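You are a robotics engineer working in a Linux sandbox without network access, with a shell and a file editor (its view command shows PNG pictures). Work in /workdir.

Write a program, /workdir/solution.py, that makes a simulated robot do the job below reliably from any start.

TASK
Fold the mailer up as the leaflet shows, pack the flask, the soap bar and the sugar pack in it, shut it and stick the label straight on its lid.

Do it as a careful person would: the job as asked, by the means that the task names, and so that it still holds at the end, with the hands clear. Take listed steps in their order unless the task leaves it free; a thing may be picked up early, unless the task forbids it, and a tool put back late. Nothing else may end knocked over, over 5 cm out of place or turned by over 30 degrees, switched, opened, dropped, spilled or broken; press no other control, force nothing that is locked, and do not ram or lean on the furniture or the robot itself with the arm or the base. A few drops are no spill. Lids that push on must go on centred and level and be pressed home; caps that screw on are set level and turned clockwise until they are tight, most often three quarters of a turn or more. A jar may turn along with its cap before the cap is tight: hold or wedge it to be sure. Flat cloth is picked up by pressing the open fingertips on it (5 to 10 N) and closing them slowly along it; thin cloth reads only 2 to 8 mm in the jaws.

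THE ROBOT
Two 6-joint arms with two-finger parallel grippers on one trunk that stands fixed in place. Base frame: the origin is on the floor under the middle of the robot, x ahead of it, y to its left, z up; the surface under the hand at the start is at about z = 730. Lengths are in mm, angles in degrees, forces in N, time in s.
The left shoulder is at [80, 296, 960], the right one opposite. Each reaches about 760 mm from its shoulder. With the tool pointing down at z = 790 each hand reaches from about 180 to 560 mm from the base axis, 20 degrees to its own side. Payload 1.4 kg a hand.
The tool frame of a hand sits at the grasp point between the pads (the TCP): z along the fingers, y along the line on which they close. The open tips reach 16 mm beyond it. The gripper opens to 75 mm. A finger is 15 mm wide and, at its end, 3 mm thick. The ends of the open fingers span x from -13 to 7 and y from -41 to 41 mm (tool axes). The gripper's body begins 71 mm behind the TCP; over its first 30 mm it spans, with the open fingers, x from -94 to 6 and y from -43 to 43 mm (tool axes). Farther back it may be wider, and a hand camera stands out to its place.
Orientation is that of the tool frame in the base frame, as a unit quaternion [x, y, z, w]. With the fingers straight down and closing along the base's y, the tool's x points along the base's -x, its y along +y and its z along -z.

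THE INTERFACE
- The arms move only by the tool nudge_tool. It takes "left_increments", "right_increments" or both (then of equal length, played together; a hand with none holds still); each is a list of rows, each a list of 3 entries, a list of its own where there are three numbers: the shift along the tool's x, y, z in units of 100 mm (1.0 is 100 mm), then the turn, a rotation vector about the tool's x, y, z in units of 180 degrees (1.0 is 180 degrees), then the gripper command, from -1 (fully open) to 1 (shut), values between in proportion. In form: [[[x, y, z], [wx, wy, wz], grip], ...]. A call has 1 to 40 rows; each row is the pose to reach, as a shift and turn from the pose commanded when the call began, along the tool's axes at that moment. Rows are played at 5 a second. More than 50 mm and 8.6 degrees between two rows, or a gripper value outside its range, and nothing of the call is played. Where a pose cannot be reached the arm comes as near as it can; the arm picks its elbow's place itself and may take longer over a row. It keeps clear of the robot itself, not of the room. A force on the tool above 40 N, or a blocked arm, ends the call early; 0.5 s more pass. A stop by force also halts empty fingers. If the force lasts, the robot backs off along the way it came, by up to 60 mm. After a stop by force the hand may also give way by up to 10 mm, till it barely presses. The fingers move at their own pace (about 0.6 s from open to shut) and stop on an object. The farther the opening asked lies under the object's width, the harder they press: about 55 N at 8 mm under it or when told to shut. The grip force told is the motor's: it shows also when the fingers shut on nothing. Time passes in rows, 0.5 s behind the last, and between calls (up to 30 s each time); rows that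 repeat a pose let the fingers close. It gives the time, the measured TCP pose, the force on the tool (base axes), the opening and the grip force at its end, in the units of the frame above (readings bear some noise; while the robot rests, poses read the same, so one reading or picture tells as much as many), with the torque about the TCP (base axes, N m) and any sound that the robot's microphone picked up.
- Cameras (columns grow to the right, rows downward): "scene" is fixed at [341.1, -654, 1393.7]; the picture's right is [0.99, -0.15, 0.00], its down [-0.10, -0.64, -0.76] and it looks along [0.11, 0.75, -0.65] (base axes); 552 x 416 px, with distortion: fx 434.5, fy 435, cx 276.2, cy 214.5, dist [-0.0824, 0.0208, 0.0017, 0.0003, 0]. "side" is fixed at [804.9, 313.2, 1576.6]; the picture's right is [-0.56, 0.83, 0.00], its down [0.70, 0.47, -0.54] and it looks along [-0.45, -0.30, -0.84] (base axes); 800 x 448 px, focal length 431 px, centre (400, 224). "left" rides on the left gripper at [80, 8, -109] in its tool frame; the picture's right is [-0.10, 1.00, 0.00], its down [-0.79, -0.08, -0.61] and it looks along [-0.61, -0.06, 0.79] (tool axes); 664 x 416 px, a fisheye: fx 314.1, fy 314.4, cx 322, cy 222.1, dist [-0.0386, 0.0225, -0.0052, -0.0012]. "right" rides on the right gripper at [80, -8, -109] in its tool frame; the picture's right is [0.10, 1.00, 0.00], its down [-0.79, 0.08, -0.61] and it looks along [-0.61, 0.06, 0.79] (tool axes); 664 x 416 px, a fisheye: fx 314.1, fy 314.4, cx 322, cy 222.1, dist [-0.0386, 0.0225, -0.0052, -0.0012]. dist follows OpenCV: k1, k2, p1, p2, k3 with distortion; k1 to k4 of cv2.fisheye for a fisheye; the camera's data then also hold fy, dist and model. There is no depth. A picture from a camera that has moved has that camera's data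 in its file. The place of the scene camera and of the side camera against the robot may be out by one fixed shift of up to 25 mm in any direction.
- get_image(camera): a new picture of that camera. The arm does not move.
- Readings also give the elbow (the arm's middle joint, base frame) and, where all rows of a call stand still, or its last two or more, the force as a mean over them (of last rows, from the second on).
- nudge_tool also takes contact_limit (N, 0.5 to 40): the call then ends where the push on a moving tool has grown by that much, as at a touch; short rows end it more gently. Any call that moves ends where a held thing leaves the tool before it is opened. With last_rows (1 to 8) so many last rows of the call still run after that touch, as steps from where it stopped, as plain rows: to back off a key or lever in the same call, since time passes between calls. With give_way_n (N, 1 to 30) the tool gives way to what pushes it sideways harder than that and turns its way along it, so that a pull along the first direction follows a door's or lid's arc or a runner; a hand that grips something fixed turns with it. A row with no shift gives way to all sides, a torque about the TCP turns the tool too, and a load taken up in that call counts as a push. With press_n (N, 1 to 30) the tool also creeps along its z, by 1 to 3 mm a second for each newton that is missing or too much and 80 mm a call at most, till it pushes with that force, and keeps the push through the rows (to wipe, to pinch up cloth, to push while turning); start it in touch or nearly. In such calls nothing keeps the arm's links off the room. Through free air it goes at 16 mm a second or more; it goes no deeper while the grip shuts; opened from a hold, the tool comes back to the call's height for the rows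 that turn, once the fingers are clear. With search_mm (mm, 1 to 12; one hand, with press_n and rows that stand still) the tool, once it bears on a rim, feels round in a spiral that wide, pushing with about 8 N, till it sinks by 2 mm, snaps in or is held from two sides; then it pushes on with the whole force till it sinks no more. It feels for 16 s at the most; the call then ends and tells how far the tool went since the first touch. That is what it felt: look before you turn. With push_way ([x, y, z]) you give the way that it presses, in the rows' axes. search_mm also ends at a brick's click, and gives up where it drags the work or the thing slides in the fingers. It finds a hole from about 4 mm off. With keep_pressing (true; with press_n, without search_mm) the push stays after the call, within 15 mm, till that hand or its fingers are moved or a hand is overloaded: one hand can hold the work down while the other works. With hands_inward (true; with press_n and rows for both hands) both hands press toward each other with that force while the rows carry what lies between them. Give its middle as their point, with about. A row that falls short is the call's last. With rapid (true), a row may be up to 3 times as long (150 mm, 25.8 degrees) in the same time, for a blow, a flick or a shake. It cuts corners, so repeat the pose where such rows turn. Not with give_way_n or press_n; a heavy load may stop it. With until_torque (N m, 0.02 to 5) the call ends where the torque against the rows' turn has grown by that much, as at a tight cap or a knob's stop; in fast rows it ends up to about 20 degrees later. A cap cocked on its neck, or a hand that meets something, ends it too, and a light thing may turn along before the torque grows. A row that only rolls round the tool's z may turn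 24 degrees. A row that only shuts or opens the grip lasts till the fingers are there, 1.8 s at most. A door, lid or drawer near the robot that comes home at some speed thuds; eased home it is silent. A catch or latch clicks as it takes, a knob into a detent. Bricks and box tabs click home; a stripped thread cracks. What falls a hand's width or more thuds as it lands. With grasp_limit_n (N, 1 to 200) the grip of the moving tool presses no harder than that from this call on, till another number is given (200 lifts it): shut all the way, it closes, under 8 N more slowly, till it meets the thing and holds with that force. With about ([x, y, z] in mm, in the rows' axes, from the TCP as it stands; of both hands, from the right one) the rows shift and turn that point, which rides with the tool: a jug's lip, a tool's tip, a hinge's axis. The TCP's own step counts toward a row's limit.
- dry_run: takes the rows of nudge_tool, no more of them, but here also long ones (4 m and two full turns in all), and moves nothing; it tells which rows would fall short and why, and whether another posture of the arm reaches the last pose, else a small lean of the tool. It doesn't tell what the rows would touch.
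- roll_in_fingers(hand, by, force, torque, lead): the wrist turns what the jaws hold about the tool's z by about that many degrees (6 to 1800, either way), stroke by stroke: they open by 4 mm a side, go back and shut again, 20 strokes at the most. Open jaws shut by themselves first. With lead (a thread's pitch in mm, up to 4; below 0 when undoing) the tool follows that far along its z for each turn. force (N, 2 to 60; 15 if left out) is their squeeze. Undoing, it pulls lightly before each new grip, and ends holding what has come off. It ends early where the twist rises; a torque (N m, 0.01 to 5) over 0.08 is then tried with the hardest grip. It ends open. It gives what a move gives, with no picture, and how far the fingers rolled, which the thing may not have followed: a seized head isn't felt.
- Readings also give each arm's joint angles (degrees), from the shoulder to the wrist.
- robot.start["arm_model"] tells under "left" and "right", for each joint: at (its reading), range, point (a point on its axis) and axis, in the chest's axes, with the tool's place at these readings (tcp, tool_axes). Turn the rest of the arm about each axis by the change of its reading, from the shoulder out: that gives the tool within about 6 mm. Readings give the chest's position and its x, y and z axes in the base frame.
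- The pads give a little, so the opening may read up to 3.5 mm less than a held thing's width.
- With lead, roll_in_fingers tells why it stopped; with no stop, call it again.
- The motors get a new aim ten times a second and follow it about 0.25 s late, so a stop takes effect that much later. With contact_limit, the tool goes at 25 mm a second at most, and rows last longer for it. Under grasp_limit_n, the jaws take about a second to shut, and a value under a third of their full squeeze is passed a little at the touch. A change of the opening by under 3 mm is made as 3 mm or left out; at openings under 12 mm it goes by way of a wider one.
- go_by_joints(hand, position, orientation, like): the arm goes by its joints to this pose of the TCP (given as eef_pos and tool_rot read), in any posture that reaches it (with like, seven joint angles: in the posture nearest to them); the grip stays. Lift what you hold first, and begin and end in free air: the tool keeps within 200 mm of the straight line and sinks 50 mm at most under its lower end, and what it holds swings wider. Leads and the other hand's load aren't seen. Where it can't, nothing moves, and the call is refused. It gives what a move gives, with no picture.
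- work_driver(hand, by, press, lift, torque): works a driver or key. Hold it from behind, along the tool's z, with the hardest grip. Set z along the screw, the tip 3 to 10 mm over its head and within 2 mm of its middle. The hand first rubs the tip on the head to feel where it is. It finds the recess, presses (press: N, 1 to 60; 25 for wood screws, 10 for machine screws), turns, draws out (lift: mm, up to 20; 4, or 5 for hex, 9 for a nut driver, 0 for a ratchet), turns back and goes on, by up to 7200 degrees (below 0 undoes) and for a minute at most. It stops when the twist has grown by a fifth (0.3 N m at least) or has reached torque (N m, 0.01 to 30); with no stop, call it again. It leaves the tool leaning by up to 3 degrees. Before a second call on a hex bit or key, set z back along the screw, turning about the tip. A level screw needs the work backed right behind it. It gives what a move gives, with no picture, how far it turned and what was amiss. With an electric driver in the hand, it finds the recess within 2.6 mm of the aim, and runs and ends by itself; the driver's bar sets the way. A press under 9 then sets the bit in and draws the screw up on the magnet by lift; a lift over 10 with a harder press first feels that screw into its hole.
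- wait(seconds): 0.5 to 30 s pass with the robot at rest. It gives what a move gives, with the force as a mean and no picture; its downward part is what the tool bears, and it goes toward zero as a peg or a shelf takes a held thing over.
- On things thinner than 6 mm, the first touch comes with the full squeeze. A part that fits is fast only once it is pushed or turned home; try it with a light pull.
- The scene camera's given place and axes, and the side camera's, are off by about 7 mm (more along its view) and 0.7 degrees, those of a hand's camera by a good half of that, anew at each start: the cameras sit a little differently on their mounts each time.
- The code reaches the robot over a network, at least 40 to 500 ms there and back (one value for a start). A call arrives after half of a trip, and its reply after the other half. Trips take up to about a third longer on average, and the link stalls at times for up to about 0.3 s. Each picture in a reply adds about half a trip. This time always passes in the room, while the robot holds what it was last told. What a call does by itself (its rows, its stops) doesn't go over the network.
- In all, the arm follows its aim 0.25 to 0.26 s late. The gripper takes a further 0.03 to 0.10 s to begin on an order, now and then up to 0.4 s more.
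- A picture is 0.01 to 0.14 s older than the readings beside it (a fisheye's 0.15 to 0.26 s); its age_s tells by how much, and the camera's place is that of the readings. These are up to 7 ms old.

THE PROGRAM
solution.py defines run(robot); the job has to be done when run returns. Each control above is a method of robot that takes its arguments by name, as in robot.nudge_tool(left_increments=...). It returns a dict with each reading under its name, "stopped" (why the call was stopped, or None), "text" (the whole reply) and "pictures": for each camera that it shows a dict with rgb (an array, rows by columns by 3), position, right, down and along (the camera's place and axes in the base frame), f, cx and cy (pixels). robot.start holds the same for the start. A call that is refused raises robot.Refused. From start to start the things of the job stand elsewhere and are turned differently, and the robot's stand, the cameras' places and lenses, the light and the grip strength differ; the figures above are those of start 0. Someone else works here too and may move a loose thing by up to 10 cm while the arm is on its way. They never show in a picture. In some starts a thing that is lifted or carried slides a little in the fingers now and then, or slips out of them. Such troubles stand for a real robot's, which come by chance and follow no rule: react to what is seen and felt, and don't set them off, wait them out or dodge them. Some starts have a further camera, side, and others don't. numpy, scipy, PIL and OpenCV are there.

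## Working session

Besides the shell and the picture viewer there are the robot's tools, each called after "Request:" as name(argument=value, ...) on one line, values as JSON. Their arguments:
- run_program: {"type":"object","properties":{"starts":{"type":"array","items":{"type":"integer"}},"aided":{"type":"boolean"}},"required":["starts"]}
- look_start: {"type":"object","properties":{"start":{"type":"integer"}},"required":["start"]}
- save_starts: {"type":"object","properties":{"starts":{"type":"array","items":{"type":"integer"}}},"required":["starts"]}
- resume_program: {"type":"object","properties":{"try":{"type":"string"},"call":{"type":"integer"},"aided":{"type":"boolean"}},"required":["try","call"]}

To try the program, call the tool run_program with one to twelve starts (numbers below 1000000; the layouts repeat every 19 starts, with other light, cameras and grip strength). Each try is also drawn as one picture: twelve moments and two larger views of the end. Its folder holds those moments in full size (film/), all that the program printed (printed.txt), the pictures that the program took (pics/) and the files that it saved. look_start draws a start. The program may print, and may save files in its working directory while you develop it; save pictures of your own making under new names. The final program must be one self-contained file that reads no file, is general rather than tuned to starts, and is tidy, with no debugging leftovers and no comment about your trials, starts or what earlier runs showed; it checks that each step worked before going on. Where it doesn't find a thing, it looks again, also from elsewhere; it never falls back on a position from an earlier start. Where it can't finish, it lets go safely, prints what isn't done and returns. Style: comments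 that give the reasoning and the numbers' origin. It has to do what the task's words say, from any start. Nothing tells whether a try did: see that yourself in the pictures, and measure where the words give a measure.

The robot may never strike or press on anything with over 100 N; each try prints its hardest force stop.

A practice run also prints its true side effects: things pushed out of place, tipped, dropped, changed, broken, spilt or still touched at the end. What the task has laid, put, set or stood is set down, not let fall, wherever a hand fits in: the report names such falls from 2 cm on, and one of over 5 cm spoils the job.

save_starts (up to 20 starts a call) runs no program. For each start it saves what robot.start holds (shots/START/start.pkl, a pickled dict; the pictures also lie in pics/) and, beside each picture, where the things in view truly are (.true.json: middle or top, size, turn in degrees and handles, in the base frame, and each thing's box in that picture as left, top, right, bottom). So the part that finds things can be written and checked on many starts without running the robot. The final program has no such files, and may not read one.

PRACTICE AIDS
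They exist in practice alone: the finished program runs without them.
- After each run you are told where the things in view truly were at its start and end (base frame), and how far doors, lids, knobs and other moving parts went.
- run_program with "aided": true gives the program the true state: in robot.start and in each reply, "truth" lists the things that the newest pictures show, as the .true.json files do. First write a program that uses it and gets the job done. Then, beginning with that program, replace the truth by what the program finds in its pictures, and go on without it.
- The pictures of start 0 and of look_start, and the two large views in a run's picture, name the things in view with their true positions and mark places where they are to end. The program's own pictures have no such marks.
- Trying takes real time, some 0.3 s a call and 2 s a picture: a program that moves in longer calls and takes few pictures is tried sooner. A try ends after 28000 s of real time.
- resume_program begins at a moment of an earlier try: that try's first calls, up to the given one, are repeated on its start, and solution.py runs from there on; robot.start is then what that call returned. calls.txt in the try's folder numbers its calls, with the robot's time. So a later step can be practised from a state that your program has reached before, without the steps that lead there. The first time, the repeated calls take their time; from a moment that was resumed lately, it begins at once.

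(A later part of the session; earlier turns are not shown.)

```bash
cd /workdir && cat src/dev.py exp/common.py tools/build.py tools/lg.py tools/pics.py
```

```text
import pickle, json, time, base64, zlib, traceback
np.set_printoptions(precision=2, suppress=True, linewidth=200)
class Dev:
    """development wrapper: logs all calls"""
    def __init__(s, robot):
        s.r = robot; s.start = robot.start; s.Refused = robot.Refused; s.n = N0; s.txt = open('log.txt', 'w'); s.bot = None; s.strict = False; s.verbose = False
        s.log = [('start', {}, robot.start, {})]; s.truth = {}; s.note(robot.start)
    def note(s, r):
        s.fresh = []
        for t in r.get('truth') or []:
            s.truth[t['name']] = t; s.fresh.append(t['name'])
        for n in list(s.fresh):
            w = 'mailer ' + n.split()[-2] + ' wall' if n.endswith(' ear') else None
            if w and w not in s.fresh and np.hypot(*s.truth[n]['axis'][:2]) < 0.5:
                a = s.truth[n]['axis']; y = np.radians(s.truth['mailer']['yaw']); out = np.array([-np.sin(y), np.cos(y)]) * (1 if 'back' in n else -1)
                s.truth[w] = dict(now=float(np.degrees(np.arctan2(abs(a[2]), np.sign(a[2]) * out @ a[:2])))); s.fresh.append(w)
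    def say(s, *a):
        print(f'[{s.n}]', *a, file=s.txt); s.txt.flush()
    def angles(s):
        m = s.truth.get('mailer', {})
        return f"M{m.get('centre')} {m.get('yaw')} t{m.get('tilt')} " + ' '.join(f"{''.join(w[0] for w in n.split()[1:])}={s.truth[n]['now']:.1f}" for n in sorted(s.fresh) if abs(s.truth[n].get('now', 0)) > 0.25)
    def __getattr__(s, name):
        f = getattr(s.r, name)
        def call(**kw):
            r = f(**kw); s.n += 1; s.note(r)
            ex = {}
            if s.bot: ex = {h: dict(told=a.told.copy(), goal=a.goal.copy(), q=a.q.copy(), way=a.way.copy()) for h, a in s.bot.arms.items()}; ex['x'] = s.bot.tracker.x.copy()
            s.log.append((name, kw, r, ex))
            odd = [l for l in r['text'].split('\n') if l and not l.startswith(('time', 'left_', 'right_', 'chest', 'taken', 'stops so far')) and 'joints allow' not in l]
            if odd or r['stopped']: s.say('ODD', [o[:70] for o in odd])
            if s.strict and name != 'dry_run' and ('out of reach' in r['text'] or r['stopped'] and 'contact_limit' not in kw): raise RuntimeError('stop')
            return r
        return call
    def state(s):
        b = s.bot
        def plain(o):
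            if type(o).__module__ == Bot.__module__ and not isinstance(o, (Dev, Picture)):
                return ('OBJ', type(o).__name__, {k: plain(v) for k, v in o.__dict__.items() if k not in ('robot', 'reply', 'bot') and not (isinstance(o, Tracker) and k == 'arms')})
            if isinstance(o, dict): return {k: plain(v) for k, v in o.items()}
            if isinstance(o, (Picture, Dev)): return None
            return o
        return pickle.dumps((s.n, plain(b)))
    def mark(s, name):
        open(f'mark_{name}.pkl', 'wb').write(s.state()); s.say('MARK', name)
    def restore(s):
        def build(o):
            if isinstance(o, tuple) and len(o) == 3 and isinstance(o[0], str) and o[0] == 'OBJ':
                x = object.__new__(globals()[o[1]]); x.__dict__.update({k: build(v) for k, v in o[2].items()}); return x
            if isinstance(o, dict): return {k: build(v) for k, v in o.items()}
            return o
        b = build(pickle.loads(zlib.decompress(base64.b64decode(STATE)))[1]); b.tracker.arms = b.arms; b.robot = s; s.bot = b; b.reply = s.start
        return b
    def save(s):
        pickle.dump(s.log, open('log.pkl', 'wb'))

def run(robot):
    d = Dev(robot)
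    try:
        experiment(d)
    except Exception:
        t = [l[:150] for l in traceback.format_exc().split("\n") if l.strip(" ~^")]; d.say("\n".join(t[3:5] + t[-3:]))
    finally:
        d.save()
        if d.bot: d.mark('end')

TRUE = {'mailer front wall': 'front', 'mailer back wall': 'back', 'mailer lid': 'lid', 'mailer tuck flap': 'tuck'}
for _s in HANDS: TRUE.update({f'mailer {_s} {a}': f'{_s} {c}' for a, c in (('inner wall', 'inner'), ('outer wall', 'outer'), ('wall top', 'top'), ('front ear', 'front ear'), ('back ear', 'back ear'), ('lid wing', 'wing'))})
MOCK = globals().get('MOCK', False)
def now(d): return {TRUE[k]: v['now'] for k, v in d.truth.items() if k in TRUE}
def where(b, h, point=TIP): return apply(inv(b.tracker.M) @ b.arms[h].true_pose(), point).round(1)
def tips(b, h): w = b.arms[h].width / 2; return f"{where(b, h, [0, -w, 16])}{where(b, h, [0, w, 16])} f{b.arms[h].squeeze}"
def aided_look(b, name, moved=0, changed=None):
    d = b.robot; tr = b.tracker; p = b.picture(name); tr.loosen(moved, changed or {})
    d.log[-1][3].update(P=tr.P.copy(), x0=tr.x.copy(), changed=changed, true=now(d), fresh=list(d.fresh))
    if not MOCK:
        for k, v in now(d).items(): tr.expect(tr.block['mailer'][6 + CREASES.index(k)], v, 0.3)
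    n = tr.observe(name, p)
    if changed or d.verbose or not n: d.say('look', name, n, getattr(p, 'fit', [0, 0])[1], tr.x[tr.block['mailer'][[0, 1, 5]]].round(1), {k: round(v) for k, v in (changed or {}).items()}, d.angles())
    return n
def aid():
    Bot.look = aided_look
    choose, go = Folder.choose, Bot.go
    def chosen(b, options, rating, what):
        o = choose(b, options, rating, what); b.robot.say(what, o, round(rating(*o), 2)); return o
    def went(b, h, *a, **k):
        go(b, h, *a, **k); d = b.robot
        if d.verbose: d.say(h[0], tips(b, h), d.angles())
    Folder.choose, Bot.go = chosen, went
def upgrade(b):
    """an old saved state in the new classes"""
    b.__class__ = Folder; b.things = getattr(b, 'things', {})
    for a in b.arms.values(): a.straight = a.chain(STRAIGHT); a.push = a.push if np.shape(getattr(a, 'push', 0)) == (6,) else np.zeros(6); a.adrift = getattr(a, 'adrift', True)
    return b
import sys,glob,pickle,base64,zlib
parts=open('/workdir/src/ORDER').read().split()
s=''.join(open(f'/workdir/src/{n}.py').read() for n in parts)
s+='\nN0 = 0\nSTATE = None\n'
if len(sys.argv)>2:
    f=glob.glob(f'/workdir/runs/{int(sys.argv[2]):03d}_*/mark_{sys.argv[3]}.pkl')[0]; raw=open(f,'rb').read()
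    n=pickle.loads(raw)[0]; print('resume',f.split('/')[-2],'call',n)
    s+=f'N0 = {n}\nSTATE = {base64.b64encode(zlib.compress(raw))!r}\n'
s+=open('/workdir/src/dev.py').read()+open('/workdir/exp/common.py').read()+open(f'/workdir/exp/{sys.argv[1]}.py').read()
compile(s,'solution.py','exec'); open('/workdir/solution.py','w').write(s)
"""compact view of a run's log: only what changed from line to line"""
import sys,re,glob
f=glob.glob(f'/workdir/runs/{int(sys.argv[1]):03d}_*/log.txt')[0]; last={}; m0=None; lo=int(sys.argv[2]) if len(sys.argv)>2 else 0; hi=int(sys.argv[3]) if len(sys.argv)>3 else 9999
for l in open(f):
    l=l.rstrip(); n=re.match(r'\[(\d+)\]',l)
    m=re.search(r' M\[(.*?)\] (\S+) t(\S+)(.*)',l)
    if m:
        M='M'+','.join(str(round(float(x))) for x in m[1].split(','))+f' {float(m[2]):.0f}'+(f' t{m[3]}' if m[3]!='0' else ''); out=[M] if M!=m0 else []; m0=M
        for k,v in re.findall(r'(\w+)=(\S+)',m[4]):
            if abs(float(v)-last.get(k,0))>=1.5: out.append(f'{k}={float(v):.0f}'); last[k]=float(v)
        l=l[:m.start()]+' '+' '.join(out)
    l=re.sub(r'\[([-\d. ]+)\]',lambda x:'['+' '.join(f'{float(v):.0f}' for v in x[1].split())+']',l); l=re.sub(r'(\[[-\d ]+\])\1',r'\1',l).replace('np.float64','')
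    if not n or lo<=int(n[1])<=hi: print(l[:200])
import sys; sys.path.insert(0,'/workdir/tools')
from lib import *
"""pics.py RUN CAM [ncol] [scale] [sel] [crop]: sheet of a run's pictures"""
run=int(sys.argv[1]); cams=sys.argv[2].split(','); n=int(sys.argv[3]) if len(sys.argv)>3 else 3; sc=float(sys.argv[4]) if len(sys.argv)>4 else 0.6
L=log(run); n0=int(open(glob.glob(f'/workdir/runs/{run:03d}_*/solution.py')[0]).read().split('\nN0 = ')[-1].split('\n')[0])
ims=[]
for i,(name,kw,r,ex) in enumerate(L):
    if name=='get_image' and kw['camera'] in cams:
        im=np.ascontiguousarray(r['pictures'][kw['camera']]['rgb'])
        if kw['camera'] in HANDS: im=np.ascontiguousarray(im[::-1,::-1])
        if len(sys.argv)>6:
            x0,y0,x1,y1=eval(sys.argv[6]); im=im[y0:y1,x0:x1]
        im=cv2.resize(im,None,fx=sc,fy=sc,interpolation=cv2.INTER_AREA if sc<1 else cv2.INTER_CUBIC)
        cv2.putText(im,f'{len(ims)}:{n0+i}',(3,14),0,0.5,(255,255,0),1); ims.append(im)
if len(sys.argv)>5 and sys.argv[5]!=':':
    s=sys.argv[5]; ims=eval(f'ims[{s}]') if ':' in s else [ims[int(k)] for k in s.split(',')]
save(sheet(ims,n)); print(len(ims))
```

```bash
cd /workdir && python3 tools/lg.py 58
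```

```text
[421] the right ears (30,) 0.41
[423] look right 202 405 [394 5 -91] {} M380,3,732 -91 bw=87 fw=80 lbe=90 lfe=99 liw=10 low=27 lwt=54 rbe=93 rfe=98 riw=14 row=30 rwt=52
[424] r [117 -20 60][77 -20 59] f0.0 
[425] r [114 -6 40][74 -6 40] f0.0 
[426] r [110 10 24][70 10 24] f0.1 
[427] r [103 5 19][101 5 19] f54.8 rbe=88 rfe=87
[428] r [102 7 20][99 7 20] f22.8 M382,2,733 -91 t1 rbe=90 rfe=90
[429] l [-88 32 24][-118 31 24] f0.1 M383,3,734 -91 t1
[430] l [-88 -32 92][-118 -32 92] f0.0 
[431] r [103 2 7][101 2 7] f12.4 M378,1,732 -91 bw=80 fw=91 row=24
[432] r [103 2 7][101 2 7] f56.1 
[432] MARK held
[432] the left side (30, -5) -0.03
[434] look left 149 303 [393 7 -92] {} M377,1,731 -91
[435] l [-180 -4 81][-222 -4 20] f0.0 
[436] l [-118 -7 79][-160 -7 18] f0.1 liw=23 low=46 lwt=75
[437] l [-101 -6 85][-143 -6 24] f0.1 low=48 lwt=76
[438] l [-92 -4 90][-130 -4 36] f0.3 M377,1,732 -91 low=54 lwt=72
[439] l [-83 -3 88][-118 -4 43] f0.3 M377,1,731 -91 liw=20 low=72 lwt=63
[440] l [-75 -2 79][-106 -3 41] f0.5 low=89 lwt=61
[441] l [-65 -4 64][-106 -5 32] f0.2 lbe=96 liw=33 lwt=71
[442] l [-70 -3 42][-104 -3 31] f1.8 M377,0,731 -91 lbe=92 liw=74 lwt=65
[443] ODD ['stopped in row 7 (left hand): the held thing left the tool; the comman']
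[444] l [-84 -3 33][-103 -3 31] f6.0 M377,0,732 -91 lbe=89 lfe=90 liw=108 lwt=56
[445] ODD ['stopped in row 6 (left hand): the held thing left the tool; the comman']
[446] l [-90 -1 26][-102 -1 26] f4.8 liw=122 lwt=53
[447] l [-90 -0 18][-101 -0 18] f4.8 low=90 lwt=55
[447] MARK rolled
[448] l [-92 -0 18][-101 -0 17] f26.5 bw=81 lwt=58
[449] l [-93 -1 17][-101 -1 17] f26.6 
[450] l [-92 -1 17][-101 -1 17] f26.7 
[451] l [-93 -1 17][-101 -1 17] f26.2 
[452] l [-92 -1 17][-101 -1 17] f26.6 
[453] l [-93 -1 17][-101 -1 17] f26.4 
[454] l [-85 -2 16][-106 -2 16] f0.5 M376,0,732 -91 liw=116 lwt=56
[454] MARK seated
[455] l [-93 -4 15][-101 -4 15] f38.3 liw=121 lwt=58
[456] r [113 16 13][83 16 13] f0.0 row=21
[457] r [110 -18 109][79 -18 111] f0.0 M375,0,732 -91 lwt=60 rbe=92
[458] look right 173 435 [390 2 -90] {} 
[458] the right side (30, -5) 0.05
[460] look right 156 259 [388 5 -90] {} liw=120
[461] r [213 17 33][172 11 96] f0.1 riw=17
[462] r [151 12 33][111 7 96] f0.0 riw=27 row=48 rwt=62
[463] r [138 11 37][97 8 99] f0.6 M375,0,732 -91 t1 riw=23 rwt=54
[464] r [139 14 38][98 13 92] f13.5 M377,1,735 -91 t2 liw=118 lwt=62 riw=51 row=39 rwt=43
[465] r [134 15 40][94 14 86] f26.6 M378,3,735 -91 t2 riw=101 row=42 rwt=-3
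[466] r [126 18 34][84 16 79] f25.0 M380,11,731 -90 riw=103 row=45 rwt=-6
[467] r [120 16 38][71 15 74] f26.6 M379,11,731 -90 row=54
[468] r [119 15 39][61 14 58] f26.0 row=63 rwt=6
[469] r [117 16 41][57 15 50] f26.5 rbe=97 row=67 rwt=12
[470] r [113 16 43][53 16 47] f26.4 bw=83 rbe=107 row=73
[471] r [114 17 43][53 16 47] f26.1 
[471] MARK rolled2
[472] r [114 17 42][53 16 46] f25.8 
[473] r [111 17 39][50 17 43] f13.7 rbe=112 row=75 rwt=10
[474] r [111 17 38][51 17 43] f13.9 
[475] r [110 17 33][50 17 38] f6.4 M380,11,731 -90 riw=100 rwt=14
[476] r [110 18 33][50 18 37] f7.1 bw=85
[477] r [109 17 33][50 17 37] f16.2 riw=105 rwt=8
[478] r [108 18 33][50 18 38] f16.3 
[478] MARK end
```

View /workdir/runs/058_start12/film.png

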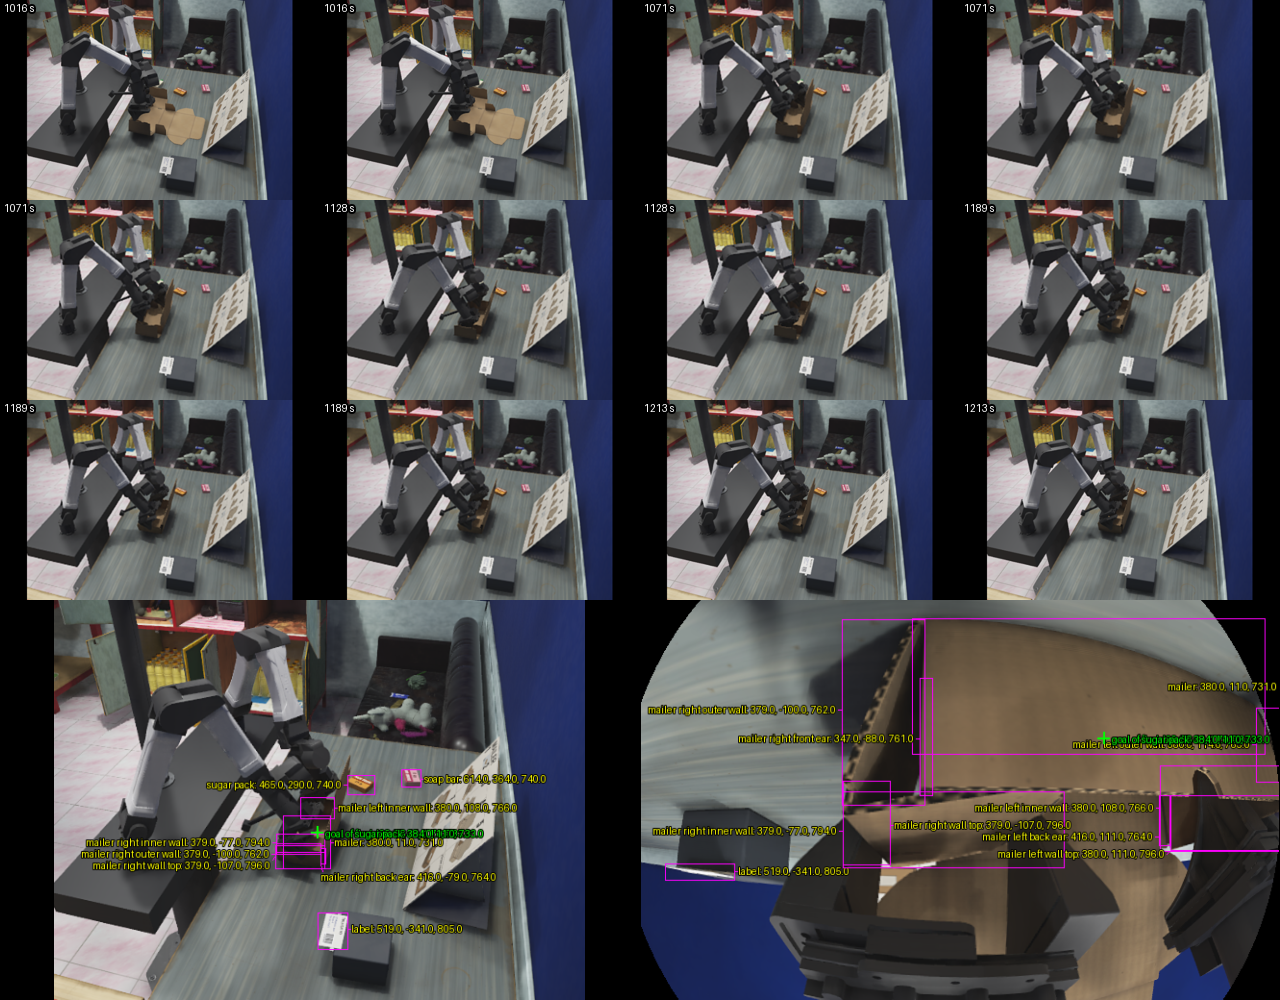

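```bash
cd /workdir && python3 tools/lg.py 55 | head -40; echo; python3 tools/lg.py 56 | head -50; cat tools/walls.py; python3 tools/walls.py 58 421 435
```

```text
[438] l [-82 -20 27][-118 -20 27] f0.0 M374,6,732 -88 lbe=90 lfe=90 liw=109 low=90 lwt=70 rbe=89 rfe=99 riw=14 row=30 rwt=52
[439] l [-81 -45 107][-116 -45 107] f0.0 
[440] look left 158 368 [390 11 -89] {} 
[444] look left 117 305 [390 10 -88] {} M374,6,731 -88
[445] l [-103 -28 96][-103 11 95] f0.0 M374,6,732 -88
[446] l [-101 -25 83][-101 14 83] f0.2 
[447] l [-100 -25 71][-100 15 71] f0.1 
[448] l [-99 -25 70][-99 14 70] f0.1 
[449] l [-99 -25 70][-99 14 70] f0.2 liw=108
[450] l [-99 -26 70][-99 14 69] f0.1 
[451] l [-100 -27 68][-100 13 67] f0.0 
[452] l [-100 -25 70][-100 15 70] f0.1 M374,6,731 -88
[453] l [-98 -23 119][-98 16 119] f0.0 M375,6,731 -88
[454] look left 104 314 [390 10 -89] {} 
[455] look scene 261 485 [389 14 -88] {} 
[455] MARK ridge
[457] look left 131 410 [388 12 -89] {} 
[458] l [-81 -28 73][-121 -28 74] f0.0 M375,6,732 -88
[459] l [-79 -19 55][-119 -19 55] f0.1 
[460] l [-78 -11 40][-118 -10 40] f0.1 M375,6,731 -88
[461] l [-93 -10 40][-102 -10 40] f34.9 M375,6,732 -89 liw=110
[462] r [115 34 28][90 33 28] f0.0 
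[463] r [109 -22 106][85 -23 107] f0.0 
[464] look right 0 416 [388 12 -89] {} 
[464] MARK held
[464] the right side (20, -20) 0.48
[466] look right 153 415 [390 6 -90] {} M375,5,732 -89 fw=83 rfe=79 riw=3 row=-0 rwt=24
[467] r [213 -10 30][173 -12 93] f0.1 
[468] r [149 -10 31][110 -12 94] f0.1 M375,6,732 -89 riw=7 rwt=30
[469] r [135 -10 38][96 -12 101] f0.0 riw=10 row=3 rwt=34
[470] r [120 -10 53][86 -11 108] f0.1 riw=12 row=9 rwt=38
[471] r [106 -7 63][74 -9 109] f0.0 row=11
[472] r [97 -7 62][66 -8 100] f0.0 
[473] r [97 -7 53][54 -8 88] f0.0 rfe=82
[474] r [99 -7 44][64 -8 57] f0.0 rfe=72
[475] r [100 -13 39][81 -13 42] f0.1 rfe=68
[476] r [99 -14 38][89 -14 38] f0.0 rfe=72
[476] MARK rolled
[477] r [111 -14 37][76 -13 39] f0.1 rfe=56
[478] r [111 -36 120][76 -35 122] f0.0 fw=84 rfe=79

[403] the right back ear (5, 82) -0.0
[411] look right 172 261 [330 4 -89] {'back': 50, 'right back ear': 82} M320,0,731 -89 bw=10 fw=80 lbe=100 rbe=86 rfe=98 riw=15 row=30 rwt=52
[411] the left back ear (46, 88) 0.42
[411]   File "solution.py", line 1249, in experiment
    b.park('left'); b.raise_back('left'); d.mark('back'); d.verbose = True
  File "solution.py", line 813, in travel
    raise Failure(f'the {hand} hand cannot reach that far (joints {end.round()})')
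<run_path>.Failure: the left hand cannot reach that far (joints [20 129 -75 163 79 15])
[411] MARK end
import sys; sys.path.insert(0,'/workdir/tools')
from lib import *
S=states(int(sys.argv[1]))
for n in range(int(sys.argv[2]),int(sys.argv[3])+1):
    st,ex,r,nm,kw=S[n]; o={}
    for t in r.get('truth') or []:
        if 'ear' in t['name']: a=t['axis']; o[t['name'].split()[2]]=round(90-np.degrees(np.arcsin(np.hypot(a[0],a[1]))),1)
    print(n,o,[st.get('left '+k) for k in('outer','top','inner')],r.get('left_grip_width'),r.get('right_grip_width'),r.get('right_force'))
421 {'back': np.float64(86.6), 'front': np.float64(79.6)} [26.8, 53.5, 9.9] 1.9 25.0 [3.5, 3.5, -3.6]
422 {'back': np.float64(86.6), 'front': np.float64(79.6)} [26.8, 53.5, 9.9] 2.2 40.0 [-4.4, -3.2, -0.3]
423 {'back': np.float64(86.6), 'front': np.float64(79.6)} [26.8, 53.5, 9.9] None None None
424 {'back': np.float64(86.6), 'front': np.float64(79.6)} [26.8, 53.5, 9.9] 2.2 40.0 [-4.7, -2.9, 0.0]
425 {'back': np.float64(86.6), 'front': np.float64(79.6)} [26.8, 53.5, 9.9] 2.2 40.0 [-5.2, -2.8, 2.1]
426 {'back': np.float64(86.6), 'front': np.float64(79.6)} [26.8, 53.5, 9.9] 2.2 40.0 [-4.4, -2.8, 2.9]
427 {'back': np.float64(86.6), 'front': np.float64(79.6)} [26.8, 53.5, 9.9] 2.2 2.2 [2.4, 3.5, 0.3]
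428 {'back': np.float64(86.5), 'front': np.float64(79.0)} [26.8, 53.5, 9.9] 2.2 2.6 [-4.5, -2.0, -1.3]
429 {'back': np.float64(86.5), 'front': np.float64(79.6)} [26.8, 53.5, 9.9] 29.8 2.6 [-4.3, -2.0, -0.4]
430 {'front': np.float64(79.6), 'back': np.float64(86.5)} [26.8, 53.5, 9.9] 29.8 2.6 [-3.1, -2.7, 0.6]
431 {'front': np.float64(89.4), 'back': np.float64(79.6)} [26.6, 53.5, 9.9] 29.8 2.6 [1.0, 2.2, 12.5]
432 {'front': np.float64(89.4), 'back': np.float64(79.6)} [26.6, 53.5, 9.9] 29.8 2.2 [-2.8, -2.5, 5.0]
433 {'front': np.float64(89.4), 'back': np.float64(79.6)} [26.6, 53.5, 9.9] 74.2 2.2 [-3.3, -2.1, 5.9]
434 {'front': np.float64(89.4), 'back': np.float64(79.6)} [26.6, 53.5, 9.9] None None None
435 {'front': np.float64(89.4), 'back': np.float64(79.6)} [26.6, 53.5, 9.9] 74.2 2.2 [-1.5, -1.6, 5.9]
```

```bash
cd /workdir && python3 tools/lg.py 57 421 460; python3 tools/walls.py 57 426 440; cat exp/f6.py; ls exp | tail -50 | tr '\n' ' '
```

```text
[421] look right 129 422 [393 6 -91] {'back': 85, 'left back ear': 90} M380,3,732 -91 lbe=90 lfe=99 liw=10 low=27 lwt=54
[421] MARK back
[421] the right ears (35,) 0.42
[423] look right 146 468 [394 5 -91] {} 
[424] r [118 -25 53][78 -25 52] f0.0 
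[425] r [114 -7 35][74 -7 34] f0.1 
[426] r [111 8 19][71 8 19] f0.1 
[427] r [103 6 15][100 6 15] f29.2 rbe=88 rfe=88
[428] l [-88 30 23][-118 30 23] f0.0 
[429] l [-88 -32 89][-118 -33 88] f0.0 
[429] MARK held
[429] the left side (20, -20) 0.36
[431] look left 0 398 [394 5 -91] {} M380,2,732 -91
[432] l [-179 -22 80][-222 -22 19] f0.0 
[433] l [-117 -24 80][-160 -24 19] f0.0 liw=22 low=48 lwt=73
[434] l [-101 -22 88][-144 -22 27] f0.0 liw=23 lwt=75
[435] l [-92 -20 90][-130 -21 36] f0.9 M381,0,732 -91 low=55 lwt=70 rbe=90 rfe=90
[436] l [-82 -21 86][-118 -22 41] f0.9 M382,-4,732 -91 liw=21 low=68 lwt=66 rbe=92 rfe=92
[437] l [-75 -21 79][-108 -21 44] f1.2 M382,-6,732 -90 low=80 lwt=64
[438] l [-64 -19 68][-108 -19 36] f0.7 M382,-8,732 -90 lfe=105 liw=33 lwt=71 rbe=94 rfe=94
[439] l [-58 -18 60][-95 -17 45] f19.0 M383,-11,732 -90 lbe=92 lfe=120 liw=90 low=90 lwt=20
[440] l [-57 -17 60][-92 -16 52] f26.9 lbe=121 lfe=118 liw=103 low=92 lwt=9
[441] l [-58 -17 59][-92 -16 55] f26.8 lbe=119 lfe=116
[441] MARK rolled
[442] l [-59 -15 56][-94 -14 53] f4.6 lbe=111 lfe=109 liw=97 lwt=22
[443] look scene 0 446 [394 5 -91] {} M384,-11,732 -90
[444] r [109 9 14][106 9 14] f13.5 M384,-11,731 -90 lbe=108 lfe=106 liw=96 lwt=27
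[445] ODD ['stopped in row 1 (left hand): the held thing left the tool; the comman']
[446] r [106 9 8][103 9 8] f13.6 M384,-7,731 -91 lbe=90 lfe=90 liw=109 low=90 lwt=71
[447] l [-87 -20 31][-96 -20 31] f33.5 
[448] l [-87 -19 32][-96 -19 32] f32.9 
[448] MARK drawn
[449] l [-81 -18 32][-100 -18 32] f0.1 lwt=69
[450] l [-72 -18 32][-108 -17 31] f0.0 
[451] r [104 9 9][101 9 9] f13.1 M383,0,732 -91 liw=88 low=87 lwt=60 rbe=90 rfe=90
[452] r [113 10 10][82 10 10] f0.2 M384,-2,731 -92 row=22
[453] r [118 -45 85][88 -45 85] f0.0 lwt=59
[454] look right 131 411 [397 0 -92] {} 
[455] look scene 0 493 [397 0 -92] {} 
[455] MARK end
426 {'back': np.float64(86.6), 'front': np.float64(79.6)} [26.8, 53.5, 9.9] 2.2 40.0 [-4.5, -2.4, 2.9]
427 {'back': np.float64(86.6), 'front': np.float64(79.6)} [26.8, 53.5, 9.9] 2.2 2.6 [1.4, 2.5, 0.5]
428 {'back': np.float64(86.6), 'front': np.float64(79.6)} [26.8, 53.5, 9.9] 30.4 2.6 [1.2, 1.4, 0.0]
429 {'front': np.float64(79.6), 'back': np.float64(86.0)} [26.8, 53.5, 9.9] 30.4 2.6 [0.9, 2.3, -0.3]
430 {'front': np.float64(79.6), 'back': np.float64(86.0)} [26.8, 53.5, 9.9] 74.9 2.6 [1.0, 2.0, -0.3]
431 {'front': np.float64(79.6), 'back': np.float64(86.0)} [26.8, 53.5, 9.9] None None None
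432 {'front': np.float64(79.6), 'back': np.float64(86.0)} [26.8, 53.5, 9.9] 74.9 2.6 [1.1, 2.6, -0.8]
433 {'front': np.float64(79.6), 'back': np.float64(86.0)} [47.5, 72.9, 21.7] 74.9 2.6 [1.2, 1.5, -0.1]
434 {'front': np.float64(79.6), 'back': np.float64(86.0)} [48.1, 74.7, 23.3] 74.9 2.6 [1.5, 1.7, 0.7]
435 {'front': np.float64(79.6), 'back': np.float64(86.0)} [55.1, 70.5, 23.4] 65.6 2.6 [1.3, 0.8, -0.5]
436 {'front': np.float64(79.6), 'back': np.float64(86.0)} [68.2, 65.8, 20.8] 57.3 2.6 [1.2, 0.6, 0.6]
437 {'front': np.float64(79.6), 'back': np.float64(86.0)} [79.7, 64.2, 19.9] 48.6 2.6 [2.3, 1.0, -0.7]
438 {'front': np.float64(80.2), 'back': np.float64(86.6)} [78.5, 70.9, 33.1] 54.7 2.6 [1.2, 2.8, 0.1]
439 {'front': np.float64(83.1), 'back': np.float64(86.5)} [90.5, 20.2, 90.3] 39.4 2.6 [2.2, 1.7, 0.2]
440 {'front': np.float64(83.1), 'back': np.float64(84.8)} [92.2, 8.7, 102.8] 35.5 2.6 [3.7, 0.7, 0.2]
def experiment(d):
    aid(); b = upgrade(d.restore())
    b.look('left', 5); b.look('right', 5)
    d.verbose = True; b.prise('left top', 90); b.prise('right top', 90); d.verbose = False
    b.fold_flat('left top', 32, 90); b.fold_flat('right top', 32, 90); d.mark('tops')
    if min(b.tracker.angles['left top'], b.tracker.angles['right top']) < 8: return
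    b.fold_flat('left back ear', 90, 178); b.fold_flat('right back ear', 90, 178); d.mark('ears')
    b.fold_flat('front', 78, 170); d.mark('front')
    for side in HANDS:
        b.hold_front(other(side)); b.fold_front_ear(side); b.crease_side(side); b.let_go(other(side))
    d.mark('creased')
    b.park('right'); b.raise_back('right'); d.mark('back'); d.verbose = True
    b.roll('left')
common.py e1.py e2.py e3.py e4.py f1.py f2.py f3.py f4.py f5.py f6.py f7.py f8.py g1.py g2.py g3.py p1.py p10.py p11.py p12.py p13.py p14.py p15.py p16.py p17.py p2.py p3.py p4.py p5.py p6.py p7.py p8.py p9.py 
```

```bash
cd /workdir && cat > exp/h1.py <<'EOF'
def experiment(d):
    aid(); b = upgrade(d.restore())
    wait = d.r.wait
    def long(seconds):
        for _ in range(3): r = wait(seconds=30 if seconds == 3 else seconds)
        return r
    b.look('left', 3); b.prise('front', 170)
    class R:
        def __getattr__(s, n): return long if n == 'wait' else getattr(real, n)
    real = d.r; d.r = R(); d.verbose = True
    b.prise('front', 170)
    for _ in range(2): d.wait(seconds=3); d.say(d.angles())
EOF
python3 tools/build.py h1 48 end
```

```text
resume 048_start12 call 327
```

Request:
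resume_program(try="048_start12", call=327, aided=true)

```text
start 12: the program ran to its end; ended at 817 s after 10 calls; force stops 0; side effects: po box is still touched; picture: runs/059_start12/film.png
truly, at the start (base frame, mm): mailer middle [333.0, 29.0, 731.0], turned -96.0 degrees; flask middle [311.0, 352.0, 740.0], turned 73.0 degrees; mailer inside top [337.0, 28.0, 733.0], turned -96.0 degrees; soap bar middle [614.0, 364.0, 740.0], turned 105.0 degrees; sugar pack middle [465.0, 290.0, 740.0], turned -25.0 degrees; label middle [519.0, -341.0, 805.0], turned -88.0 degrees; mailer left inner wall middle [355.0, 231.0, 731.0], turned to 0.0 degrees (shut 90.0, open 0.0); mailer right front ear middle [231.0, -87.0, 731.0], turned to -0.0 degrees (shut 90.0, open 0.0); mailer right outer wall middle [318.0, -106.0, 731.0], turned to -0.0 degrees (shut 90.0, open 0.0); mailer front wall middle [243.0, 38.0, 731.0], turned to 0.0 degrees (shut 90.0, open 0.0); mailer left wall top middle [351.0, 197.0, 731.0], turned to 0.0 degrees (shut 90.0, open 0.0); mailer right wall top middle [315.0, -140.0, 731.0], turned to 0.0 degrees (shut 90.0, open 0.0); mailer right inner wall middle [311.0, -174.0, 731.0], turned to 0.0 degrees (shut 90.0, open 0.0); mailer left outer wall middle [347.0, 163.0, 731.0], turned to -0.0 degrees (shut 90.0, open 0.0); mailer right back ear middle [408.0, -106.0, 731.0], turned to 0.0 degrees (shut 90.0, open 0.0); mailer back wall middle [423.0, 19.0, 731.0], turned to -0.0 degrees (shut 90.0, open 0.0)
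truly, at the end (base frame, mm): mailer middle [346.0, 6.0, 731.0], turned -93.0 degrees; flask middle [311.0, 352.0, 740.0], turned 73.0 degrees; mailer inside top [350.0, 6.0, 733.0], turned -93.0 degrees; soap bar middle [614.0, 364.0, 740.0], turned 105.0 degrees; sugar pack middle [465.0, 290.0, 740.0], turned -25.0 degrees; label middle [519.0, -341.0, 805.0], turned -88.0 degrees; mailer front wall middle [282.0, 9.0, 762.0], turned to 80.4 degrees (shut 90.0, open 0.0); mailer right front ear middle [276.0, -117.0, 761.0], turned to -0.8 degrees (shut 90.0, open 0.0); mailer right outer wall middle [340.0, -129.0, 732.0], turned to 0.0 degrees (shut 90.0, open 0.0); mailer back wall middle [437.0, 2.0, 732.0], turned to 0.0 degrees (shut 90.0, open 0.0); mailer right back ear middle [431.0, -93.0, 757.0], turned to 100.2 degrees (shut 90.0, open 0.0); mailer left front ear middle [288.0, 135.0, 761.0], turned to -0.8 degrees (shut 90.0, open 0.0); mailer right wall top middle [338.0, -163.0, 732.0], turned to 1.0 degrees (shut 90.0, open 0.0); mailer left outer wall middle [353.0, 141.0, 732.0], turned to 0.0 degrees (shut 90.0, open 0.0); mailer left back ear middle [440.0, 97.0, 757.0], turned to 100.5 degrees (shut 90.0, open 0.0); mailer right inner wall middle [337.0, -190.0, 752.0], turned to 39.6 degrees (shut 90.0, open 0.0)
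truly, parts that move: mailer left inner wall turns from 90 (shut) to 0 (open) degrees: 0 at the start, -0.2 to 69.3 on the way, 32.5 at the end; mailer right front ear turns from 90 (shut) to 0 (open) degrees: -0 at the start, -4.4 to -0 on the way, -0.8 at the end; mailer right outer wall turns from 90 (shut) to 0 (open) degrees: -0 at the start, -0 to 0.1 on the way, 0 at the end; mailer front wall turns from 90 (shut) to 0 (open) degrees: 0 at the start, 0 to 136.9 on the way, 80.4 at the end; mailer left wall top turns from 90 (shut) to 0 (open) degrees: 0 at the start, -0.3 to 1.9 on the way, -0.1 at the end; mailer right wall top turns from 90 (shut) to 0 (open) degrees: 0 at the start, -0.3 to 11.7 on the way, 1 at the end; mailer right inner wall turns from 90 (shut) to 0 (open) degrees: 0 at the start, 0 to 81.2 on the way, 39.6 at the end; mailer left outer wall turns from 90 (shut) to 0 (open) degrees: -0 at the start, -0 to -0 on the way, 0 at the end
```

```bash
cd /workdir && grep -o "^\[[0-9]*\]\|fw=[0-9.]*" runs/059*/log.txt | tr '\n' ' '; tail -5 runs/059*/log.txt | cut -c1-200
```

```text
[328] [336] [336]     b.look('left', 3); b.prise('front', 170)
Refused: -1.0327505671467634 is not a number from -1 to 1
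[336] MARK end
```

```bash
cd /workdir && python3 - <<'EOF'
import re
p='src/bot.py'; s=open(p).read()
s=s.replace("table = np.c_[commands, openings]","table = np.c_[commands, np.clip(openings, 0, 75)]")
open(p,'w').write(s)
EOF
python3 tools/build.py h1 48 end
```

```text
resume 048_start12 call 327
```

Request:
resume_program(try="048_start12", call=327, aided=true)

```text
start 12: the program ran to its end; ended at 1141 s after 36 calls; force stops 0; side effects: none; picture: runs/060_start12/film.png
truly, at the start (base frame, mm): mailer middle [333.0, 29.0, 731.0], turned -96.0 degrees; flask middle [311.0, 352.0, 740.0], turned 73.0 degrees; mailer inside top [337.0, 28.0, 733.0], turned -96.0 degrees; soap bar middle [614.0, 364.0, 740.0], turned 105.0 degrees; sugar pack middle [465.0, 290.0, 740.0], turned -25.0 degrees; label middle [519.0, -341.0, 805.0], turned -88.0 degrees; mailer left inner wall middle [355.0, 231.0, 731.0], turned to 0.0 degrees (shut 90.0, open 0.0); mailer right front ear middle [231.0, -87.0, 731.0], turned to -0.0 degrees (shut 90.0, open 0.0); mailer right outer wall middle [318.0, -106.0, 731.0], turned to -0.0 degrees (shut 90.0, open 0.0); mailer front wall middle [243.0, 38.0, 731.0], turned to 0.0 degrees (shut 90.0, open 0.0); mailer left wall top middle [351.0, 197.0, 731.0], turned to 0.0 degrees (shut 90.0, open 0.0); mailer right wall top middle [315.0, -140.0, 731.0], turned to 0.0 degrees (shut 90.0, open 0.0); mailer right inner wall middle [311.0, -174.0, 731.0], turned to 0.0 degrees (shut 90.0, open 0.0); mailer left outer wall middle [347.0, 163.0, 731.0], turned to -0.0 degrees (shut 90.0, open 0.0); mailer right back ear middle [408.0, -106.0, 731.0], turned to 0.0 degrees (shut 90.0, open 0.0);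 mailer back wall middle [423.0, 19.0, 731.0], turned to -0.0 degrees (shut 90.0, open 0.0)
truly, at the end (base frame, mm): mailer middle [349.0, 7.0, 731.0], turned -93.0 degrees; flask middle [311.0, 352.0, 740.0], turned 73.0 degrees; mailer inside top [353.0, 7.0, 733.0], turned -93.0 degrees; soap bar middle [614.0, 364.0, 740.0], turned 105.0 degrees; sugar pack middle [465.0, 290.0, 740.0], turned -25.0 degrees; label middle [519.0, -341.0, 805.0], turned -88.0 degrees; mailer front wall middle [286.0, 10.0, 763.0], turned to 82.8 degrees (shut 90.0, open 0.0); mailer right front ear middle [280.0, -116.0, 761.0], turned to -0.5 degrees (shut 90.0, open 0.0); mailer right outer wall middle [342.0, -128.0, 732.0], turned to 0.0 degrees (shut 90.0, open 0.0); mailer right back ear middle [433.0, -93.0, 757.0], turned to 100.1 degrees (shut 90.0, open 0.0); mailer back wall middle [439.0, 2.0, 731.0], turned to -0.0 degrees (shut 90.0, open 0.0); mailer left front ear middle [292.0, 136.0, 761.0], turned to -0.5 degrees (shut 90.0, open 0.0); mailer right wall top middle [340.0, -163.0, 732.0], turned to 1.0 degrees (shut 90.0, open 0.0); mailer left back ear middle [443.0, 97.0, 757.0], turned to 100.5 degrees (shut 90.0, open 0.0); mailer right inner wall middle [339.0, -190.0, 752.0], turned to 39.6 degrees (shut 90.0, open 0.0); mailer left outer wall middle [356.0, 142.0, 732.0], turned to 0.0 degrees (shut 90.0, open 0.0)
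truly, parts that move: mailer left inner wall turns from 90 (shut) to 0 (open) degrees: 0 at the start, 0 to 32.5 on the way, 32.5 at the end; mailer right front ear turns from 90 (shut) to 0 (open) degrees: -0 at the start, -6.6 to -0 on the way, -0.5 at the end; mailer right outer wall turns from 90 (shut) to 0 (open) degrees: -0 at the start, -0 to -0 on the way, 0 at the end; mailer front wall turns from 90 (shut) to 0 (open) degrees: 0 at the start, 0 to 139.1 on the way, 82.8 at the end; mailer left wall top turns from 90 (shut) to 0 (open) degrees: 0 at the start, -0.1 to 0 on the way, -0.1 at the end; mailer right wall top turns from 90 (shut) to 0 (open) degrees: 0 at the start, 0 to 1 on the way, 1 at the end; mailer right inner wall turns from 90 (shut) to 0 (open) degrees: 0 at the start, 0 to 39.7 on the way, 39.6 at the end; mailer left outer wall turns from 90 (shut) to 0 (open) degrees: -0 at the start, -0 to -0 on the way, 0 at the end
```

```bash
cd /workdir && grep -o "^\[[0-9]*\]\|fw=[0-9.]*" runs/060*/log.txt | tr '\n' ' '; tail -3 runs/060*/log.txt | cut -c1-200
```

```text
[328] [342] fw=81.7 [342] [344] fw=81.7 [345] fw=81.7 [346] fw=81.7 [347] fw=81.7 [348] fw=81.7 [349] fw=81.7 [350] fw=98.0 [351] fw=138.2 [353] fw=82.8 [354] fw=82.8 [355] fw=82.8 [356] fw=82.8 [357] fw=82.8 [357] [356] M[349.0, 7.0, 731.0] -93.0 t0 fw=82.8 lbe=100.5 lfe=-0.5 rbe=100.1 rfe=-0.5 riw=39.6 rwt=1.0
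[357] M[349.0, 7.0, 731.0] -93.0 t0 fw=82.8 lbe=100.5 lfe=-0.5 rbe=100.1 rfe=-0.5 riw=39.6 rwt=1.0
[357] MARK end
```

```bash
cd /workdir && python3 - <<'EOF'
p='src/fold.py'; s=open(p).read()
s=s.replace("""        if peak > 120:
            self.read(self.robot.wait(seconds=3))           # the longer a crease is held, the more of it stays
""","")
s=s.replace("""    def ears_pose(self, side, pitch, Z=21):
        return self.at([SIDES[side] * 100, 9, Z], upright(-90, pitch))
""","""    def ears_pose(self, side, pitch, deeper=0):
        return self.at([SIDES[side] * 100, pitch / 3, 23], upright(-90, pitch)) @ pose([0, 0, deeper])
""")
s=s.replace("""40, 12, 80, -7 * SIDES[side])
        self.go(side, self.ears_pose(side, pitch), grasp_limit_n=25)
        self.let_go(other(side), 30, 90)
        T = self.ears_pose(side, pitch, 12)
        self.go(side, T, push=-12 * UP, hold=8, grasp_limit_n=10)
        self.go(side, T, push=-8 * UP, grasp_limit_n=55)
""","""44, 55, 80)
        self.let_go(other(side), 30, 90)
        self.go(side, self.ears_pose(side, pitch), push=-10 * UP)
        return pitch
""")
s=s.replace("((86, 31), (106, 29)), ((93, 20), (105, 20)), ((94, 12), (105, 12)))","((86, 34), (106, 32)), ((95, 32), (105, 32)))")
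open(p,'w').write(s)
EOF
cat >> exp/common.py <<'EOF'
def here(b, h): return b.arms[h].true_pose(b.arms[h].goal, 0)
EOF
cat > exp/h2.py <<'EOF'
def experiment(d):
    aid(); b = upgrade(d.restore()); d.verbose = True
    pitch = b.hold_ears('right'); d.mark('held')
    b.roll('left'); d.mark('rolled')
    b.go('right', b.ears_pose('right', pitch, 4), push=-8 * UP, hold=6, grasp_limit_n=12)
    b.go('right', b.ears_pose('right', pitch, 10), push=-12 * UP, hold=6); d.mark('drawn')
    L = here(b, 'left')
    b.go('left', L, opening=[7.5], grasp_limit_n=200, hold=5)
    b.go('left', pose(-8 * UP) @ L, push=-15 * UP, hold=5)
    b.go('left', pose(-8 * UP) @ L, push=-25 * UP, hold=5)
    b.go('left', pose(-8 * UP) @ L, opening=[11], push=-5 * UP, hold=5)
    b.go('left', pose(-8 * UP) @ L, opening=[0], hold=5)
    b.go('left', pose(-8 * UP) @ L, opening=[11], hold=5)
    b.go('left', pose(-8 * UP) @ L, opening=[30], hold=5)
EOF
python3 tools/build.py h2 57 back; python3 tools/mock.py 12 | tail -5
```

```text
resume 057_start12 call 421
[421] the right ears (30,) 0.47
[430] the left side (20, -20) 0.58
mock ok, calls 30, 2 s
```

Request:
resume_program(try="057_start12", call=421, aided=true)

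```text
start 12: the program ran to its end; ended at 1136 s after 27 calls; force stops 1, the hardest at 40 N; side effects: po box is still touched; po box right front ear is still touched; po box right back ear is still touched; po box left inner is still touched; po box lid is still touched; picture: runs/061_start12/film.png
truly, at the start (base frame, mm): mailer middle [333.0, 29.0, 731.0], turned -96.0 degrees; flask middle [311.0, 352.0, 740.0], turned 73.0 degrees; mailer inside top [337.0, 28.0, 733.0], turned -96.0 degrees; soap bar middle [614.0, 364.0, 740.0], turned 105.0 degrees; sugar pack middle [465.0, 290.0, 740.0], turned -25.0 degrees; label middle [519.0, -341.0, 805.0], turned -88.0 degrees; mailer left inner wall middle [355.0, 231.0, 731.0], turned to 0.0 degrees (shut 90.0, open 0.0); mailer right front ear middle [231.0, -87.0, 731.0], turned to -0.0 degrees (shut 90.0, open 0.0); mailer right outer wall middle [318.0, -106.0, 731.0], turned to -0.0 degrees (shut 90.0, open 0.0); mailer front wall middle [243.0, 38.0, 731.0], turned to 0.0 degrees (shut 90.0, open 0.0); mailer left wall top middle [351.0, 197.0, 731.0], turned to 0.0 degrees (shut 90.0, open 0.0); mailer right wall top middle [315.0, -140.0, 731.0], turned to 0.0 degrees (shut 90.0, open 0.0); mailer right inner wall middle [311.0, -174.0, 731.0], turned to 0.0 degrees (shut 90.0, open 0.0); mailer left outer wall middle [347.0, 163.0, 731.0], turned to -0.0 degrees (shut 90.0, open 0.0); mailer right back ear middle [408.0, -106.0, 731.0], turned to 0.0 degrees (shut 90.0, open 0.0); mailer back wall middle [423.0, 19.0, 731.0], turned to -0.0 degrees (shut 90.0, open 0.0)
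truly, at the end (base frame, mm): mailer middle [376.0, 4.0, 731.0], turned -89.0 degrees; flask middle [311.0, 352.0, 740.0], turned 73.0 degrees; soap bar middle [614.0, 364.0, 740.0], turned 105.0 degrees; sugar pack middle [465.0, 290.0, 740.0], turned -25.0 degrees; label middle [519.0, -341.0, 805.0], turned -88.0 degrees; mailer left front ear middle [341.0, 103.0, 763.0], turned to 89.5 degrees (shut 90.0, open 0.0); mailer left outer wall middle [375.0, 107.0, 763.0], turned to 89.7 degrees (shut 90.0, open 0.0); mailer left inner wall middle [375.0, 100.0, 765.0], turned to 99.0 degrees (shut 90.0, open 0.0); mailer right outer wall middle [378.0, -127.0, 747.0], turned to 29.9 degrees (shut 90.0, open 0.0); mailer right back ear middle [410.0, -95.0, 761.0], turned to 91.6 degrees (shut 90.0, open 0.0); mailer right front ear middle [344.0, -96.0, 763.0], turned to 91.8 degrees (shut 90.0, open 0.0); mailer left wall top middle [375.0, 104.0, 795.0], turned to 81.4 degrees (shut 90.0, open 0.0); mailer right wall top middle [379.0, -155.0, 766.0], turned to 52.2 degrees (shut 90.0, open 0.0); mailer right inner wall middle [379.0, -152.0, 801.0], turned to 13.7 degrees (shut 90.0, open 0.0); mailer front wall middle [316.0, 3.0, 763.0], turned to 87.4 degrees (shut 90.0, open 0.0); mailer back wall middle [435.0, 4.0, 763.0], turned to 91.2 degrees (shut 90.0, open 0.0)
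truly, parts that move: mailer left inner wall turns from 90 (shut) to 0 (open) degrees: 0 at the start, 0 to 110.3 on the way, 99 at the end; mailer right front ear turns from 90 (shut) to 0 (open) degrees: -0 at the start, -0 to 98.4 on the way, 91.8 at the end; mailer right outer wall turns from 90 (shut) to 0 (open) degrees: -0 at the start, -0 to 30 on the way, 29.9 at the end; mailer front wall turns from 90 (shut) to 0 (open) degrees: 0 at the start, 0 to 87.4 on the way, 87.4 at the end; mailer left wall top turns from 90 (shut) to 0 (open) degrees: 0 at the start, 0 to 81.4 on the way, 81.4 at the end; mailer right wall top turns from 90 (shut) to 0 (open) degrees: 0 at the start, 0 to 52.2 on the way, 52.2 at the end; mailer right inner wall turns from 90 (shut) to 0 (open) degrees: 0 at the start, 0 to 13.7 on the way, 13.7 at the end; mailer left outer wall turns from 90 (shut) to 0 (open) degrees: -0 at the start, -0 to 90 on the way, 89.7 at the end
```

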